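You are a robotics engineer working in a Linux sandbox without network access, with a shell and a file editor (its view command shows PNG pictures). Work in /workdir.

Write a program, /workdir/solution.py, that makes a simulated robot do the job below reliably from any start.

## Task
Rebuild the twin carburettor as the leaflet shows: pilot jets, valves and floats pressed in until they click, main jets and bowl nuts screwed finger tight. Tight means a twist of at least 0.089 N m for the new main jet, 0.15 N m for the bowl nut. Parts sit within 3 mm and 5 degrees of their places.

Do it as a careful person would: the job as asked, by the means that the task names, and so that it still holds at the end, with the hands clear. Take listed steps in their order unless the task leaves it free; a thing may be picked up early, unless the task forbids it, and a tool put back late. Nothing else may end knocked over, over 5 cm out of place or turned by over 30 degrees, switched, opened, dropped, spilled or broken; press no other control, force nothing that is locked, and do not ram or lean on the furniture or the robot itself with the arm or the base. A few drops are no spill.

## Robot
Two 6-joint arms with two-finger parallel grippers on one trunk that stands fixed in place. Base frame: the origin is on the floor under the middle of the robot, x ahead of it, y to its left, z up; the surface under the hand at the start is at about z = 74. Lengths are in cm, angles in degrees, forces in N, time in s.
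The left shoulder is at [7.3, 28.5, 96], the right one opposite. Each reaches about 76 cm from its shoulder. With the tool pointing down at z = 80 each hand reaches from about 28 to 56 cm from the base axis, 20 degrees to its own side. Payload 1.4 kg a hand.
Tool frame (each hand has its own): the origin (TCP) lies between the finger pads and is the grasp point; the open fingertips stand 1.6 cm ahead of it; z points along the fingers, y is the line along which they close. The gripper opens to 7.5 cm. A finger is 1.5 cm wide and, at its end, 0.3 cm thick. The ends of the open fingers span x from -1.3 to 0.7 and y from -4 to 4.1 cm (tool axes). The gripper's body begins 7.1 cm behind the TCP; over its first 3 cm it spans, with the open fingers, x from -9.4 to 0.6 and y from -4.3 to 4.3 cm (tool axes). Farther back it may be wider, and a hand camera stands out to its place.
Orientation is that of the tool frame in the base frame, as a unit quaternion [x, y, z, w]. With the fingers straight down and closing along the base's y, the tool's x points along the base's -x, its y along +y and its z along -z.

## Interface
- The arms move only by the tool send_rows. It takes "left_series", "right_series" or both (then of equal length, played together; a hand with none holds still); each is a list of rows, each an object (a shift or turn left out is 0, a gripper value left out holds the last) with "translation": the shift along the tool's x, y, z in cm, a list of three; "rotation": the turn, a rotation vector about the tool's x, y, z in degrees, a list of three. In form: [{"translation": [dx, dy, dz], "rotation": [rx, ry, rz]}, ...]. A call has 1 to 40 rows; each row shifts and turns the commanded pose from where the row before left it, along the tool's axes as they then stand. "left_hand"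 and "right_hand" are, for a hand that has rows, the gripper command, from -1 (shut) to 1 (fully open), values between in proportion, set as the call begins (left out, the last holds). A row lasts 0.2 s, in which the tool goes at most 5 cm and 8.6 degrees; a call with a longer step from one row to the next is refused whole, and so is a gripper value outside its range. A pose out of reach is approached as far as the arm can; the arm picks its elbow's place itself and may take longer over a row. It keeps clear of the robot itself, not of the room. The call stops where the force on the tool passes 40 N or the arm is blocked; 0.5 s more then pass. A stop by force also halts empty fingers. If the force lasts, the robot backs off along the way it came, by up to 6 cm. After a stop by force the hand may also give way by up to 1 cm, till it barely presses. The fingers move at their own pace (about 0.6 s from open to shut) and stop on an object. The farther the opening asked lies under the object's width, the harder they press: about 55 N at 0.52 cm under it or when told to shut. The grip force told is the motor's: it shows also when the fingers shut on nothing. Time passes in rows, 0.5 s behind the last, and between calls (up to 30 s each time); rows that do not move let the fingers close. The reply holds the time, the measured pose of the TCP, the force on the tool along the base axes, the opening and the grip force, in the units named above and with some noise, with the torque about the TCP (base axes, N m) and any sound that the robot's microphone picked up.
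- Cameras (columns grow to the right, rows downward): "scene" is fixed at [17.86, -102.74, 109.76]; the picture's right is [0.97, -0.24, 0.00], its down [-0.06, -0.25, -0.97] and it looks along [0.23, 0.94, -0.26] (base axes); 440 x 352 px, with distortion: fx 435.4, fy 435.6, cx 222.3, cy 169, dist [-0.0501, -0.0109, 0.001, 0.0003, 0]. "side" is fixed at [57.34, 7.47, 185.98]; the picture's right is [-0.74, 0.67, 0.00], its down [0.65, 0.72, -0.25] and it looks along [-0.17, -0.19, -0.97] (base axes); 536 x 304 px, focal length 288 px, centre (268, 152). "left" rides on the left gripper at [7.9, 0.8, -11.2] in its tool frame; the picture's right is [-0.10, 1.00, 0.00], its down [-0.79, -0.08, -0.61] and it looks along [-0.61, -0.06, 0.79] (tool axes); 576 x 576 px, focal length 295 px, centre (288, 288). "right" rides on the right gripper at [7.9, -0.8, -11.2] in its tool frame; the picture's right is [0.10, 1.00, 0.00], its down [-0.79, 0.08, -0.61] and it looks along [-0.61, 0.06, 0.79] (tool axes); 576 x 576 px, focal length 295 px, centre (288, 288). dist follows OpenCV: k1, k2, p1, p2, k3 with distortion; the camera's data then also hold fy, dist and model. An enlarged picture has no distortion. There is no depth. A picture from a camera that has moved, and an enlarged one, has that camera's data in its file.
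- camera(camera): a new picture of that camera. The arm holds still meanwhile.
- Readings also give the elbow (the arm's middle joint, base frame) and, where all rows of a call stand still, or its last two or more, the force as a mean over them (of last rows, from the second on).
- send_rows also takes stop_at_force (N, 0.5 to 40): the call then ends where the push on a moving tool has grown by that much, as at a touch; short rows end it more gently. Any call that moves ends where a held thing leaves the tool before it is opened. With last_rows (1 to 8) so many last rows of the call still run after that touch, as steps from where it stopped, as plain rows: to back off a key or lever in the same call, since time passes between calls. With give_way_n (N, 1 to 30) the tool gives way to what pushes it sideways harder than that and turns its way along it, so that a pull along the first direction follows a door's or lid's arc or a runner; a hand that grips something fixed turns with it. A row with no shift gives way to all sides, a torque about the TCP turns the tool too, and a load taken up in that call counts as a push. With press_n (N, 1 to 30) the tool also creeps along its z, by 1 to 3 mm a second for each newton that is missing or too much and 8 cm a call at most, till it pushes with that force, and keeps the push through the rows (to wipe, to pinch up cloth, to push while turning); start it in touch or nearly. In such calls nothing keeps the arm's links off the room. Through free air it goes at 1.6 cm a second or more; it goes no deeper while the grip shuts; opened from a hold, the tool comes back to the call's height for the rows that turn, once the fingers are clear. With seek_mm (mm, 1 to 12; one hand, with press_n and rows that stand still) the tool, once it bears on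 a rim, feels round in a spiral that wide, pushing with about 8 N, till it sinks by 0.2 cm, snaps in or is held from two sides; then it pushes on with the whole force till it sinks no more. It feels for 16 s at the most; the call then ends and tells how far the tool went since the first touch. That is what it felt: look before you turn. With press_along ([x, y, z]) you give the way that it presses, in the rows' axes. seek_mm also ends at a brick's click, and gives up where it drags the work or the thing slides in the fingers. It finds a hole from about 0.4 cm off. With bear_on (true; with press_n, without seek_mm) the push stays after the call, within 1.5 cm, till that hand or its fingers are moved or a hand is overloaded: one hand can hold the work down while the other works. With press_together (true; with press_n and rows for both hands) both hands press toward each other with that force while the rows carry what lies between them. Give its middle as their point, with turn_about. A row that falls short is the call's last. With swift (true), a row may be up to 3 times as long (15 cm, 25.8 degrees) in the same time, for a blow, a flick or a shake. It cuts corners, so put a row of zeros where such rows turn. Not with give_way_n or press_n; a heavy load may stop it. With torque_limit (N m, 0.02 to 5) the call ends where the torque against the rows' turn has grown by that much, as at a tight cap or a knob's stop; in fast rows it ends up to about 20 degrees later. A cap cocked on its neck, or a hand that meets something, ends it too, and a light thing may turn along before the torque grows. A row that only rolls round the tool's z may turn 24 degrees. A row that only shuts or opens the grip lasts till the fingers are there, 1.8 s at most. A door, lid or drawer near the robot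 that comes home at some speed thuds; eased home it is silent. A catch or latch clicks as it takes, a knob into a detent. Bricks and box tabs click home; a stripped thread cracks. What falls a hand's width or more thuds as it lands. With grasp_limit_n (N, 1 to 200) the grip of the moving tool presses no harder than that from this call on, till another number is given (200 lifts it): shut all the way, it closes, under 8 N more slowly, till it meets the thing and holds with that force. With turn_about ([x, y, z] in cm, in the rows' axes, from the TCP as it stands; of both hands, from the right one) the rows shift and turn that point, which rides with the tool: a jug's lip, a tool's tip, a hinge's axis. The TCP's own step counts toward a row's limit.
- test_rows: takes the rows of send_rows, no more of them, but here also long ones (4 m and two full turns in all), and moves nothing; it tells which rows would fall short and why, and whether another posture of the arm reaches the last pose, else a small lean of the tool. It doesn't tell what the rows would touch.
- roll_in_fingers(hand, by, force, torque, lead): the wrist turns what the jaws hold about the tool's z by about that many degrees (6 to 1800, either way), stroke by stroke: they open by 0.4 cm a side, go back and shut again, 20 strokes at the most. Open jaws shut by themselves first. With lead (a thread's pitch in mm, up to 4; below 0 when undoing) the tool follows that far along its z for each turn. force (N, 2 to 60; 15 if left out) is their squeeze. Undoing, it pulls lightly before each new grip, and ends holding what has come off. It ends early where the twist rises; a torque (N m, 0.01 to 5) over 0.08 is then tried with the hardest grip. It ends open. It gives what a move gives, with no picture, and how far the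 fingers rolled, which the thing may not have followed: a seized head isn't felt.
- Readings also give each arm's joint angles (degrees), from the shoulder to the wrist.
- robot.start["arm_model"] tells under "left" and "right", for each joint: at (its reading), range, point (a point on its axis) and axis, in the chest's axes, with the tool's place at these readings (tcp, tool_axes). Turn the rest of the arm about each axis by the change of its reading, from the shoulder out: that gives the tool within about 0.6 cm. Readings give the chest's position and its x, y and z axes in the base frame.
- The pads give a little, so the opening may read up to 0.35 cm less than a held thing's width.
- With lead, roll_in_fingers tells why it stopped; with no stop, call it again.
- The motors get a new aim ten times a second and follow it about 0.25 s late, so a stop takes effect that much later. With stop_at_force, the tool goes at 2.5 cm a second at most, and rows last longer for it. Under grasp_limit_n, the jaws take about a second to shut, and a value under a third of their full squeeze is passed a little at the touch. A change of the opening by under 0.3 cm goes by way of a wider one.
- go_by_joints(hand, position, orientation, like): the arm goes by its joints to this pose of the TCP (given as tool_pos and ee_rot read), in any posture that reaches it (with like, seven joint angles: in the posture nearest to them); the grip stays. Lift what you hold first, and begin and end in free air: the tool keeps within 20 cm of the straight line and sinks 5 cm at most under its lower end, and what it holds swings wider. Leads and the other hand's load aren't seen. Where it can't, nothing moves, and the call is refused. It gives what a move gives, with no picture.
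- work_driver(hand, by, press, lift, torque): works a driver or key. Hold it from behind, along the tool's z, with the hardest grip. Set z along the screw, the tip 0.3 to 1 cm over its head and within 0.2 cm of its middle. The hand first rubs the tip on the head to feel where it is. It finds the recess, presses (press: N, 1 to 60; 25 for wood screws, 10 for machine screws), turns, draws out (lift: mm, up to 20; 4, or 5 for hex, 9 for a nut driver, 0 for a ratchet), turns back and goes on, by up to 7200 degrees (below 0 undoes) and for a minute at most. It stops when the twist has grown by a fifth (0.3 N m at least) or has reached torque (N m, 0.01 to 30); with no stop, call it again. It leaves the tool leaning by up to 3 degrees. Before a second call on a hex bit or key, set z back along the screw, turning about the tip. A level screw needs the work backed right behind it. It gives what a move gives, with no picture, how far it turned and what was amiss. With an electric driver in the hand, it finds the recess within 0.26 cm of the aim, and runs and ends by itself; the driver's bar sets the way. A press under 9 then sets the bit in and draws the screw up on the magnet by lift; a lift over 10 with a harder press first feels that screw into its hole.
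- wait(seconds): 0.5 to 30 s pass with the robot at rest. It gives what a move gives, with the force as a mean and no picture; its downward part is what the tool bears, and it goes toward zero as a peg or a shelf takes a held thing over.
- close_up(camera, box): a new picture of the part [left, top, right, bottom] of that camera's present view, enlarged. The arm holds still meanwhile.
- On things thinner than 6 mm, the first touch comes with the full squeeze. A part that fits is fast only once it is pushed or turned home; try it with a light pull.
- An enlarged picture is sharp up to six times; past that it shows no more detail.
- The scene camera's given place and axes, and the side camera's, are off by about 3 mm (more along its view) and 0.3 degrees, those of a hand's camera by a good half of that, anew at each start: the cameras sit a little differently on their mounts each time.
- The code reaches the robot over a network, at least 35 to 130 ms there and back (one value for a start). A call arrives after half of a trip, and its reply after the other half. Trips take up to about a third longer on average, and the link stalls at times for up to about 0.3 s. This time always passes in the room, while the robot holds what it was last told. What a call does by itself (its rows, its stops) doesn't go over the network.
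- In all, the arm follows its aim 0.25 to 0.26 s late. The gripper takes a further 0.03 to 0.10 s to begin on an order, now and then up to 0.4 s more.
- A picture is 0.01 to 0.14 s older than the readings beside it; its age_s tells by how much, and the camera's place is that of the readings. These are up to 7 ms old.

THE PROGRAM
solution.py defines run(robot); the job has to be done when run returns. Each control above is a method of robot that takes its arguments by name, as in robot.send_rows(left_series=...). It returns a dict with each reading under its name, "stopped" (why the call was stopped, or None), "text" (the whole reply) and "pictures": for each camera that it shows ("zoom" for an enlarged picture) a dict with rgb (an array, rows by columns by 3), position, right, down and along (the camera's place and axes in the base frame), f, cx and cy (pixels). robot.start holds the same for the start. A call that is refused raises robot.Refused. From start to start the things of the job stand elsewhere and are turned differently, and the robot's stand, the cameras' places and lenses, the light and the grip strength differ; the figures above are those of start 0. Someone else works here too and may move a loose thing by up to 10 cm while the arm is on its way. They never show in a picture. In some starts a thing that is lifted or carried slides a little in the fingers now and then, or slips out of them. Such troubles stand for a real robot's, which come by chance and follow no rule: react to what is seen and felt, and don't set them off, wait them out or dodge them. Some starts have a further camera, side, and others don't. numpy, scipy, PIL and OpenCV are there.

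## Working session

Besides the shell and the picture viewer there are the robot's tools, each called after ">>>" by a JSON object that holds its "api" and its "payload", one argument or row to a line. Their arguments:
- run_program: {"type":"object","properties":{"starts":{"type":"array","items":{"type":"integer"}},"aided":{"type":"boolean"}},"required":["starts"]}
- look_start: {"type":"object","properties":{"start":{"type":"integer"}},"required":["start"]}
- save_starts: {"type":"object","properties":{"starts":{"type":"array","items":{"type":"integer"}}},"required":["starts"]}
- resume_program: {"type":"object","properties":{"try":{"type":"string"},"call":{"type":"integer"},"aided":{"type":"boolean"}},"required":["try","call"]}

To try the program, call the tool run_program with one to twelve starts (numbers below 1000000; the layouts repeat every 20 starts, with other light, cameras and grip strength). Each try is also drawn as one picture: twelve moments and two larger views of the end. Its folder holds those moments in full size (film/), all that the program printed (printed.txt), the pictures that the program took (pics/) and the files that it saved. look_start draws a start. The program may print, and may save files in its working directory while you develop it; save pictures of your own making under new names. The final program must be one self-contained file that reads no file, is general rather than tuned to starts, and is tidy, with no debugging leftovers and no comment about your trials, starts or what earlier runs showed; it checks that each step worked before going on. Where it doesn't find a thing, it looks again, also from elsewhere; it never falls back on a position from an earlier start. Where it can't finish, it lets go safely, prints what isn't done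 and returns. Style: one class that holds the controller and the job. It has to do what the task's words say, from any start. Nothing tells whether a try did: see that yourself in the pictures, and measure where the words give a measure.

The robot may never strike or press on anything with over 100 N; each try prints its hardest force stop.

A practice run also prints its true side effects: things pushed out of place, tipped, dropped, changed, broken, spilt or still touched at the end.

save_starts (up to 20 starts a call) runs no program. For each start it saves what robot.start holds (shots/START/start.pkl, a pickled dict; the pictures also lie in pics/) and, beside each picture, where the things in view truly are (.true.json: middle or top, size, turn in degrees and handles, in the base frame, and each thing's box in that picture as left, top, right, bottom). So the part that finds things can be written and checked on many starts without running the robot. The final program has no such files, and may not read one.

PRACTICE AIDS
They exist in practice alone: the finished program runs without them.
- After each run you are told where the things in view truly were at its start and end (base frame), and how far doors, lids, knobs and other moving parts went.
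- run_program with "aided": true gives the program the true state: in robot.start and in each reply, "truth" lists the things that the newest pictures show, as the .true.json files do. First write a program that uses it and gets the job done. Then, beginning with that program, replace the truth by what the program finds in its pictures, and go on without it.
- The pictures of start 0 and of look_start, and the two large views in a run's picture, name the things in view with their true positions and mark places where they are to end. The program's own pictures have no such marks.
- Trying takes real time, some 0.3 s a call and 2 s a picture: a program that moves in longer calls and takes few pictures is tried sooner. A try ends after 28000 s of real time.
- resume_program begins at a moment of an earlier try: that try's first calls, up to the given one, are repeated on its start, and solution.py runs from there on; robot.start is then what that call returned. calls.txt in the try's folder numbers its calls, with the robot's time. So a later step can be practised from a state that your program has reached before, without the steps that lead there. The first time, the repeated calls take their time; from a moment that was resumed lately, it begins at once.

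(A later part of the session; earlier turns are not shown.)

>>> {"api": "run_program", "payload": {
  "starts": [0],
  "aided": true
}}

```text
start 0: the program ran to its end; ended at 384 s after 253 calls; force stops 0; side effects: none; picture: runs/011_start0/film.png
truly, at the start (base frame, cm): twin carburettor middle [48.5, -12.5, 80.2], turned -84.0 degrees; emulsion tube middle [34.5, -1.5, 75.6], turned 40.0 degrees; bowl gasket middle [52.8, 9.0, 75.9], turned -90.0 degrees; carburettor bowl middle [52.8, 19.0, 76.5], turned -90.0 degrees; emulsion tube middle [42.3, -45.9, 76.4], turned -88.0 degrees; bowl gasket middle [51.5, -41.1, 75.9], turned -89.0 degrees; carburettor bowl middle [51.3, -31.1, 76.5], turned -89.0 degrees; new main jet middle [37.2, 16.2, 77.5], turned -90.0 degrees; new pilot jet middle [44.2, 25.9, 75.1], turned 86.0 degrees; float valve middle [33.0, 2.1, 74.9], turned -16.0 degrees; carburettor float middle [53.0, 32.1, 75.2], turned 165.0 degrees; bowl nut middle [31.1, 23.2, 75.9], turned -47.0 degrees; new main jet middle [35.7, -34.2, 77.5], turned -89.0 degrees; new pilot jet middle [32.8, -49.2, 75.1], turned 151.0 degrees; float valve middle [31.0, -31.7, 74.9], turned -65.0 degrees; carburettor float middle [33.9, -10.6, 75.2], turned -166.0 degrees
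truly, at the end (base frame, cm): twin carburettor middle [48.5, -12.5, 80.2], turned -84.0 degrees; emulsion tube middle [47.9, -7.0, 85.7], turned -90.0 degrees; bowl gasket middle [52.8, 9.0, 75.9], turned -90.0 degrees; carburettor bowl middle [52.8, 19.0, 76.5], turned -90.0 degrees; emulsion tube middle [49.1, -18.0, 85.7], turned 124.0 degrees; bowl gasket middle [51.5, -41.1, 75.9], turned -89.0 degrees; carburettor bowl middle [51.3, -31.1, 76.5], turned -89.0 degrees; new main jet middle [37.2, 16.2, 77.5], turned -90.0 degrees; new pilot jet middle [47.2, -18.1, 85.3], turned 126.0 degrees; float valve middle [49.6, -6.8, 85.4], turned -23.0 degrees; carburettor float middle [53.0, 32.1, 75.2], turned 165.0 degrees; bowl nut middle [31.1, 23.2, 75.9], turned -47.0 degrees; new main jet middle [35.7, -34.2, 77.5], turned -89.0 degrees; new pilot jet middle [47.5, -5.7, 84.4], turned 161.0 degrees; float valve middle [50.7, -17.8, 85.3], turned -99.0 degrees; carburettor float middle [33.9, -10.6, 75.2], turned -166.0 degrees
```

```bash
cd /workdir; cat runs/011*/log.txt | cut -c1-170
```

```text
52 t99 SAVED survey
52 t99 ===== emulsion tube 0 [np.float64(5.5), np.float64(5.5)] right room 1.5 0.13 q [ 44.  50. -10.  50.  -0.   4.] [ 23.  49. -32.  73.  -0. 107.] cpu 0.43
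54 t108 locate [0.83 0.05 0.03] [-0.    0.04  0.  ] share 0.63 len 21.5
58 t112 locate [-0.01  0.01 -0.  ] [0.11 0.03 0.  ] share 0.64 len 21.7
59 t112 pick [ 0.01 -0.03  0.03]
60 t114 shut 1.01 31.5
63 t123 held [-0.    0.08  0.02] [ 0.79 -0.37  0.  ] share 0.66 len 14.9
64 t123 carb [0.01 0.15 0.06] [ 0.18  0.08 -0.32] share 0.72 len 154.4
69 t128 settle [-0.01  0.09  0.11]
70 t128 carb [-0.02 -0.02 -0.01] [0.05 0.   0.06] share 0.70 len 151.6
75 t132 settle [-0.08  0.03 -0.12]
75 t132 hover rel [ 0.08 -0.03  2.77] tilt 0.12 F [ 0.5 -0.9 -0.7] T [0.02, 0.0, -0.01] op 0.99
75 t132 SAVED tube0
76 t136 down rel [0.1  0.02 0.1 ] tilt 0.36 F [0.82 0.28 1.16] T [-0.03, -0.02, 0.01] op 0.99
77 t138 push rel [0.1  0.02 0.1 ] tilt 0.36 F [ 1.44 -0.24  2.51] T [-0.03, 0.01, 0.05] op 0.99
78 t139 push rel [0.1  0.02 0.09] tilt 0.36 F [-0.4  -0.03  1.33] T [-0.03, 0.03, 0.02] op 0.99
79 t140 push rel [0.1  0.02 0.09] tilt 0.36 F [0.4  0.06 1.23] T [0.01, 0.02, 0.0] op 0.99
80 t142 push rel [0.1  0.02 0.08] tilt 0.36 F [-0.89 -0.66  2.01] T [0.0, -0.02, -0.06] op 0.99
81 t142 held [0.01 0.03 0.05] [ 0.49  0.15 -0.  ] share 0.51 len 14.9
81 t142 seen rel [0.13 0.07 0.13] tilt 0.87 F [-0.89 -0.66  2.01] T [0.0, -0.02, -0.06] op 0.99
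82 t143 eased rel [0.11 0.04 0.17] tilt 0.78 F [-1.5  0.2 -0.6] T [0.01, -0.04, 0.02] op 0.99
85 t146 carb [0.01 0.02 0.02] [ 0.03  0.02 -0.04] share 0.71 len 150.4
86 t146 locate [-0.12  0.04  0.02] [-0.22  0.08  0.  ] share 0.69 len 17.3
86 t146 SEATED [-0.11  0.01  0.15  0.63  0.27 -0.13]
86 t146 truth [([47.9, -7.0, 85.7], [84.1, 87.3], -84.0, 0), ([42.3, -45.9, 76.4], [74.8, 78.0], -88.0, 0)]
86 t146 ===== emulsion tube 1 [np.float64(4.6)] right room 1.5 0.13 q [-29.  43.   1.  46.  -0.  59.] [  21.   40.  -18.   67.    0. -104.] cpu 0.14
88 t151 locate [0.75 0.14 0.14] [ 0.14 -0.03 -0.  ] share 0.66 len 21.8
93 t155 locate [-0.03 -0.08  0.02] [ 0.1  -0.06  0.  ] share 0.66 len 21.7
96 t158 pick [ 0.01 -0.04  0.07]
97 t159 shut 1.01 31.0
101 t171 held [-0.01  0.07  0.12] [-1.4   1.04  0.  ] share 0.61 len 14.5
102 t171 carb [ 0.15 -0.01 -0.02] [-0.11 -0.24  0.07] share 0.71 len 160.8
107 t176 settle [-0.06 -0.01  0.13]
108 t176 carb [ 0.02 -0.02  0.  ] [-0.03 -0.06 -0.02] share 0.70 len 160.8
108 t176 settle [-0.04 -0.02  0.14]
108 t176 hover rel [0.04 0.03 2.51] tilt 0.18 F [0.4 0.7 0. ] T [-0.02, 0.01, 0.03] op 1.01
108 t176 SAVED tube1
109 t179 down rel [-0.05 -0.11  0.34] tilt 0.07 F [-1.   -0.22 -0.04] T [0.0, 0.02, 0.01] op 1.01
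110 t181 push rel [-0.04 -0.08  0.31] tilt 0.05 F [-0.21  0.01  0.13] T [-0.01, 0.0, 0.01] op 1.01
111 t182 push rel [-0.05 -0.11  0.17] tilt 0.07 F [-0.13  0.16  0.33] T [-0.01, 0.03, 0.0] op 1.01
112 t184 push rel [-0.04 -0.11  0.11] tilt 0.07 F [-0.41 -0.15  0.22] T [0.0, 0.01, -0.03] op 1.01
113 t185 push rel [-0.03 -0.11  0.08] tilt 0.07 F [-0.57  0.16  1.21] T [0.03, 0.0, -0.03] op 1.01
114 t185 held [ 0.05 -0.11  0.12] [1.69 1.74 0.  ] share 0.47 len 15.4
114 t185 seen rel [ 0.01 -0.3   0.21] tilt 2.5 F [-0.57  0.16  1.21] T [0.03, 0.0, -0.03] op 1.01
115 t186 eased rel [ 0.05 -0.38  0.29] tilt 2.67 F [1.4 0.5 0.1] T [-0.01, 0.03, 0.01] op 1.01
118 t189 carb [-0.03  0.04  0.04] [-0.04 -0.04  0.09] share 0.68 len 158.4
119 t189 locate [0.12 0.1  0.05] [-0.51 -0.04  0.  ] share 0.64 len 17.3
119 t189 SEATED [   0.2     0.12    0.26    2.73   -1.02 -150.37]
119 t189 truth [([47.9, -7.0, 85.7], [84.1, 87.3], -84.0, 0), ([49.1, -18.0, 85.7], [84.1, 87.3], 124.0, 0)]
119 t189 ===== pilot jet 0 [np.float64(8.1), np.float64(4.5)] right room 1.43 0.14 q [-44.  29.  30.  31.  -0.  90.] [  35.   45.  -23.   68.   -0. -106.] cpu 0.35
122 t202 locate [0.72 0.08 0.09] [-0.37  0.22 -0.  ] share 0.65 len 11.3
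126 t205 locate [ 0.04  0.09 -0.01] [-0.1   0.08  0.  ] share 0.66 len 11.7
128 t207 pick [0.   0.01 0.03]
129 t209 shut 0.7 41.2
133 t224 held [-0.06  0.05  0.13] [ 0.    0.12 -0.  ] share 0.56 len 6.6
134 t224 carb [ 0.01  0.04 -0.02] [ 0.05  0.03 -0.11] share 0.73 len 150.0
138 t228 settle [-0.   -0.03  0.  ]
139 t228 carb [ 0.04 -0.03  0.02] [-0.02  0.05 -0.01] share 0.72 len 146.8
144 t232 settle [-0.04  0.01  0.13]
144 t232 hover rel [ 0.05 -0.01  1.46] tilt 0.22 F [-1.9 -0.5 -0.9] T [0.01, -0.03, 0.04] op 0.7
144 t232 SAVED  jet0
145 t234 down rel [0.12 0.08 1.2 ] tilt 0.52 F [0.26 0.1  5.14] T [-0.01, 0.06, -0.05] op 0.7
146 t236 push rel [0.16 0.09 1.18] tilt 0.84 F [0.05 0.14 6.32] T [-0.05, 0.07, 0.02] op 0.7
147 t238 push rel [0.23 0.1  1.18] tilt 0.91 F [-0.88 -0.07  6.77] T [-0.03, 0.05, 0.03] op 0.7
148 t240 push rel [0.34 0.03 1.15] tilt 1.33 F [-0.43  0.06  7.48] T [-0.05, 0.02, 0.06] op 0.7
149 t241 push rel [0.45 0.08 1.12] tilt 1.93 F [-0.77 -0.2   8.55] T [-0.02, 0.03, 0.03] op 0.7
150 t241 held [-0.01  0.   -0.02] [0.31 0.18 0.  ] share 0.46 len 7.0
150 t241 seen rel [0.43 0.08 1.1 ] tilt 1.58 F [-0.77 -0.2   8.55] T [-0.02, 0.03, 0.03] op 0.7
151 t242 eased rel [0.52 0.17 0.78] tilt 1.48 F [-1.7 -1.   5. ] T [0.02, -0.01, -0.03] op 0.7
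154 t246 carb [-0.03 -0.03 -0.03] [-0.05  0.05 -0.08] share 0.72 len 145.2
155 t246 locate [ 0.01 -0.27  0.02] [ 0.03 -0.14  0.  ] share 0.15 len 11.5
155 t246 SEATED [ -0.03   0.44   1.1    0.81  -1.98 149.88]
155 t246 truth [([44.2, 25.9, 75.1], [74.0, 76.2], 86.0, 0), ([47.5, -5.7, 84.4], [83.9, 84.9], 162.0, 90)]
155 t246 ===== pilot jet 1 [np.float64(13.4)] left room 1.28 0.01 q [  6.  43.   8.  46. -39. 103.] [-48.  65. -54.  39.  -4.   5.] cpu 0.14
159 t262 locate [0.8  0.52 0.06] [ 0.06 -0.03  0.  ] share 0.62 len 14.1
163 t266 locate [-0.03  0.01 -0.06] [ 0.04  0.06 -0.  ] share 0.57 len 14.5
164 t267 pick [-0.01 -0.05  0.03]
165 t268 shut 0.7 40.3
168 t276 held [-0.02  0.05  0.08] [-0.65  0.58  0.  ] share 0.51 len 9.8
169 t276 carb [-0.06  0.17  0.16] [ 0.11 -0.14  0.26] share 0.66 len 141.2
174 t281 settle [-0.1  -0.   -0.32]
175 t281 carb [-0.15 -0.19  0.03] [ 0.14 -0.05 -0.2 ] share 0.70 len 136.4
178 t283 settle [-0.02 -0.03 -0.09]
178 t283 hover rel [0.03 0.03 1.68] tilt 0.07 F [-1.5  0.6  0. ] T [-0.03, -0.02, 0.0] op 0.7
178 t283 SAVED  jet1
179 t286 down rel [0.05 0.02 1.07] tilt 0.44 F [0.26 1.22 5.46] T [0.03, 0.03, 0.03] op 0.7
180 t288 push rel [0.05 0.07 1.05] tilt 0.4 F [-2.02  2.87  2.36] T [0.0, 0.05, -0.01] op 0.7
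181 t289 push rel [0.06 0.07 1.03] tilt 0.64 F [-0.53  1.84  4.16] T [0.01, 0.04, -0.02] op 0.7
182 t291 push rel [0.07 0.07 0.98] tilt 0.74 F [-1.15  2.76  5.6 ] T [0.05, 0.0, -0.01] op 0.7
   # 183 send_rows None ['heard: snap']
183 t292 push rel [-0.03  0.13  0.02] tilt 0.34 F [-1.24  1.38  2.78] T [-0.02, 0.01, -0.02] op 0.7
184 t292 held [ 0.19  0.18 -0.09] [-0.66  0.92 -0.  ] share 0.20 len 11.3
184 t292 seen rel [-0.03  0.13  0.02] tilt 0.34 F [-1.24  1.38  2.78] T [-0.02, 0.01, -0.02] op 0.7
185 t294 eased rel [-0.03  0.13  0.05] tilt 0.34 F [-1.3  1.4  1.7] T [-0.03, -0.04, -0.02] op 0.7
188 t297 carb [ 0.05  0.1  -0.07] [-0.07  0.07  0.11] share 0.64 len 139.2
189 t297 locate [ 0.06 -0.16  0.07] [0.24 0.06 0.  ] share 0.66 len 8.6
189 t297 SEATED [   0.04    0.03    0.09    0.23    0.16 -150.19]
189 t297 truth [([47.2, -18.1, 85.3], [84.2, 86.4], 126.0, 0), ([47.5, -5.7, 84.4], [83.9, 84.9], 161.0, 90)]
189 t297 ===== float valve 0 [np.float64(6.7), np.float64(6.7)] right room 0.87 0.07 q [48. 45.  1. 39. -9. 64.] [ 27.  61. -53.  75.  -8.  50.] cpu 0.66
192 t311 locate [ 0.78  0.03 -0.03] [ 0.02 -0.14 -0.  ] share 0.70 len 16.6
197 t316 locate [-0.1   0.05 -0.  ] [-0.01  0.   -0.  ] share 0.71 len 16.7
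199 t318 pick [-0.01 -0.01  0.06]
200 t319 shut 0.86 38.9
203 t325 held [ 0.05 -0.03  0.12] [-0.2  -0.02  0.  ] share 0.75 len 11.1
204 t325 carb [-0.05 -0.12 -0.1 ] [-0.11  0.23 -0.  ] share 0.68 len 139.2
209 t330 settle [-0.13  0.09 -0.16]
210 t330 carb [ 0.03 -0.06 -0.03] [-0.01  0.02 -0.05] share 0.70 len 140.2
212 t332 settle [ 0.02 -0.04 -0.1 ]
212 t332 hover rel [-0.02  0.03  1.18] tilt 0.13 F [-1.9 -0.8 -0.5] T [0.01, 0.04, -0.03] op 0.86
212 t332 SAVED alve0
213 t334 down rel [0.   0.02 0.64] tilt 0.32 F [0.84 0.36 2.24] T [-0.05, -0.01, -0.01] op 0.86
214 t336 push rel [-0.    0.04  0.55] tilt 0.6 F [-0.67 -0.22  3.26] T [0.03, -0.03, 0.01] op 0.86
215 t337 push rel [0.01 0.01 0.51] tilt 0.71 F [0.64 0.02 4.68] T [-0.03, 0.01, 0.02] op 0.86
216 t339 push rel [0.02 0.02 0.44] tilt 0.71 F [-0.76 -0.59  5.  ] T [-0.01, 0.03, -0.03] op 0.86
217 t340 push rel [0.02 0.04 0.4 ] tilt 1.01 F [-0.03 -0.17  6.94] T [0.01, 0.0, 0.02] op 0.86
218 t340 held [ 0.01  0.01 -0.  ] [ 0.78 -0.39  0.  ] share 0.61 len 11.3
218 t340 seen rel [0.05 0.05 0.4 ] tilt 1.85 F [-0.03 -0.17  6.94] T [0.01, 0.0, 0.02] op 0.86
219 t342 eased rel [0.05 0.04 0.38] tilt 1.68 F [-4.  -3.4  3.2] T [-0.02, -0.02, -0.03] op 0.86
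222 t345 carb [-0.02  0.05 -0.  ] [-0.06  0.03 -0.02] share 0.67 len 154.0
223 t345 locate [-0.05 -0.03  0.11] [-0.42  0.05  0.  ] share 0.71 len 11.6
223 t345 SEATED [-0.01 -0.    0.5   1.5  -0.45 60.38]
223 t345 truth [([49.6, -6.8, 85.4], [84.5, 86.2], -23.0, 1), ([31.0, -31.7, 74.9], [74.0, 75.7], -65.0, 0)]
223 t345 ===== float valve 1 [np.float64(9.2)] right room 0.87 -0.04 q [ -1.  17.  49.  20.   9. -71.] [ 16.  50. -31.  62.   3. -20.] cpu 0.36
225 t351 locate [ 0.79 -0.02  0.05] [-0.07  0.13 -0.  ] share 0.70 len 16.6
230 t356 locate [-0.02 -0.02  0.04] [ 0.02  0.03 -0.  ] share 0.72 len 16.7
232 t357 pick [-0.03  0.01 -0.06]
233 t359 shut 0.85 39.5
236 t366 held [0.05 0.03 0.02] [ 0.82 -1.01 -0.  ] share 0.72 len 10.7
237 t366 carb [ 0.1  -0.19  0.03] [-0.02 -0.15 -0.05] share 0.76 len 158.9
241 t370 settle [-0.02 -0.03  0.  ]
242 t370 carb [-0.02  0.02  0.  ] [-0.04  0.05  0.06] share 0.73 len 163.2
242 t370 settle [-0.03 -0.   -0.  ]
242 t370 hover rel [0.03 0.   1.08] tilt 0.17 F [-0.6 -0.3 -0.9] T [-0.01, 0.01, 0.01] op 0.85
242 t370 SAVED alve1
243 t372 down rel [-0.01 -0.    0.59] tilt 0.08 F [0.58 0.25 2.  ] T [0.0, -0.01, -0.02] op 0.85
244 t374 push rel [-0.03  0.03  0.55] tilt 0.15 F [0.03 0.15 3.73] T [-0.05, 0.01, 0.01] op 0.85
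245 t376 push rel [-0.03  0.03  0.48] tilt 0.26 F [0.02 0.26 4.8 ] T [0.0, -0.03, 0.01] op 0.85
246 t378 push rel [-0.03  0.03  0.46] tilt 0.26 F [-0.48  0.18  5.64] T [0.02, 0.02, 0.02] op 0.85
247 t379 push rel [-0.02  0.03  0.3 ] tilt 0.26 F [-0.18  0.28  7.51] T [-0.02, 0.01, 0.01] op 0.85
248 t379 held [-0.01 -0.    0.01] [-0.27  0.4   0.  ] share 0.64 len 10.6
248 t379 seen rel [-0.03  0.04  0.32] tilt 0.56 F [-0.18  0.28  7.51] T [-0.02, 0.01, 0.01] op 0.85
249 t380 eased rel [-0.03  0.04  0.34] tilt 0.56 F [-1.7  0.1  3.7] T [0.01, 0.03, 0.02] op 0.85
252 t384 carb [ 0.04 -0.03  0.02] [ 0.03 -0.04 -0.06] share 0.72 len 169.0
253 t384 locate [ 0.04 -0.03  0.09] [0.07 0.02 0.  ] share 0.71 len 11.3
253 t384 SEATED [ -0.01   0.01   0.41   0.09   0.57 -15.47]
253 t384 truth [([49.6, -6.8, 85.4], [84.5, 86.2], -23.0, 1), ([50.7, -17.8, 85.3], [84.5, 86.2], -99.0, 0)]
253 t384 SAVED valves
```

```bash
cd /workdir && ls -la . src dev runs && wc -l src/*.py dev/*.py
```

```text
.:
total 96
drwxr-xr-x  8 agent agent  4096 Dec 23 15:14 .
drwxr-xr-x 22 root  root   4096 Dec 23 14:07 ..
drwxr-xr-x  2 agent agent  4096 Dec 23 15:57 dev
drwxr-xr-x  2 agent agent  4096 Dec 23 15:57 pics
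drwxr-xr-x 14 agent agent  4096 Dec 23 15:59 runs
drwxr-xr-x 22 agent agent  4096 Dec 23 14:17 shots
-rw-r--r--  1 agent agent 57984 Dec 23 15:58 solution.py
drwxr-xr-x  2 agent agent  4096 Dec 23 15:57 src
drwxr-xr-x  3 agent agent  4096 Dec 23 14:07 start0

dev:
total 200
drwxr-xr-x 2 agent agent  4096 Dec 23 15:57 .
drwxr-xr-x 8 agent agent  4096 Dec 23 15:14 ..
-rw-r--r-- 1 agent agent   547 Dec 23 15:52 build.py
-rw-r--r-- 1 agent agent  4499 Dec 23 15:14 cal2.py
-rw-r--r-- 1 agent agent  1977 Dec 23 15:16 cal3.py
-rw-r--r-- 1 agent agent  2447 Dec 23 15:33 cal4.py
-rw-r--r-- 1 agent agent  2064 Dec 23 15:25 cal5.py
-rw-r--r-- 1 agent agent  3544 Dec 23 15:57 debug.py
-rw-r--r-- 1 agent agent  4250 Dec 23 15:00 explib.py
-rw-r--r-- 1 agent agent 23439 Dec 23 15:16 free0.p
-rw-r--r-- 1 agent agent 17267 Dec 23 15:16 free13.p
-rw-r--r-- 1 agent agent  2579 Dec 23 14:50 kinfit.py
-rw-r--r-- 1 agent agent  2194 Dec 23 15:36 m_big.py
-rw-r--r-- 1 agent agent  2022 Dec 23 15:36 m_carb.py
-rw-r--r-- 1 agent agent  2994 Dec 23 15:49 m_fing.py
-rw-r--r-- 1 agent agent  2231 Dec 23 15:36 m_small.py
-rw-r--r-- 1 agent agent  2156 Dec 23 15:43 m_tray.py
-rw-r--r-- 1 agent agent  4482 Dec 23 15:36 meas.py
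-rw-r--r-- 1 agent agent   600 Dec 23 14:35 mont.py
-rw-r--r-- 1 agent agent  1718 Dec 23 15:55 off.py
-rw-r--r-- 1 agent agent  1016 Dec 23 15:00 plot.py
-rw-r--r-- 1 agent agent 26844 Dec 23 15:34 poses0.p
-rw-r--r-- 1 agent agent 17267 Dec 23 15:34 poses13.p
-rw-r--r-- 1 agent agent  4502 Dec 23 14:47 sfm.py
-rw-r--r-- 1 agent agent   627 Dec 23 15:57 x1.py
-rw-r--r-- 1 agent agent  2289 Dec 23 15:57 x_lib.py
-rw-r--r-- 1 agent agent   392 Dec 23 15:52 x_survey.py

runs:
total 56
drwxr-xr-x 14 agent agent 4096 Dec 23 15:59 .
drwxr-xr-x  8 agent agent 4096 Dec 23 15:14 ..
drwxr-xr-x  4 agent agent 4096 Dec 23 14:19 002_start0
drwxr-xr-x  4 agent agent 4096 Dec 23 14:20 003_start0
drwxr-xr-x  4 agent agent 4096 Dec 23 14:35 004_start0
drwxr-xr-x  4 agent agent 4096 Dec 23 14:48 005_start0
drwxr-xr-x  4 agent agent 4096 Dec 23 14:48 005_start13
drwxr-xr-x  4 agent agent 4096 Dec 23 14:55 006_start0
drwxr-xr-x  4 agent agent 4096 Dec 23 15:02 007_start0
drwxr-xr-x  4 agent agent 4096 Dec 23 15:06 008_start0
drwxr-xr-x  4 agent agent 4096 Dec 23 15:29 009_start0
drwxr-xr-x  4 agent agent 4096 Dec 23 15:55 010_start0
drwxr-xr-x  4 agent agent 4096 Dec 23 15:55 010_start19
drwxr-xr-x  5 agent agent 4096 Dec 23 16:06 011_start0

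src:
total 72
drwxr-xr-x 2 agent agent 4096 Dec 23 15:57 .
drwxr-xr-x 8 agent agent 4096 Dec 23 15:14 ..
-rw-r--r-- 1 agent agent 6947 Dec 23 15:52 a_geometry.py
-rw-r--r-- 1 agent agent 5500 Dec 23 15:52 b_shapes.py
-rw-r--r-- 1 agent agent 7632 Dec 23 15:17 c_vision.py
-rw-r--r-- 1 agent agent 8065 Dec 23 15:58 d_things.py
-rw-r--r-- 1 agent agent 4641 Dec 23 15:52 e_calibration.py
-rw-r--r-- 1 agent agent 6181 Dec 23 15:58 g_planning.py
-rw-r--r-- 1 agent agent 6717 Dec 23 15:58 h_control.py
-rw-r--r-- 1 agent agent 5910 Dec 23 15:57 i_handling.py
   193 src/a_geometry.py
   112 src/b_shapes.py
   132 src/c_vision.py
   145 src/d_things.py
    89 src/e_calibration.py
   134 src/g_planning.py
   129 src/h_control.py
   111 src/i_handling.py
     8 dev/build.py
    63 dev/cal2.py
    35 dev/cal3.py
    36 dev/cal4.py
    31 dev/cal5.py
    49 dev/debug.py
    75 dev/explib.py
    41 dev/kinfit.py
    28 dev/m_big.py
    25 dev/m_carb.py
    40 dev/m_fing.py
    27 dev/m_small.py
    34 dev/m_tray.py
    60 dev/meas.py
    13 dev/mont.py
    22 dev/off.py
    15 dev/plot.py
    65 dev/sfm.py
    10 dev/x1.py
    25 dev/x_lib.py
     6 dev/x_survey.py
  1753 total
```

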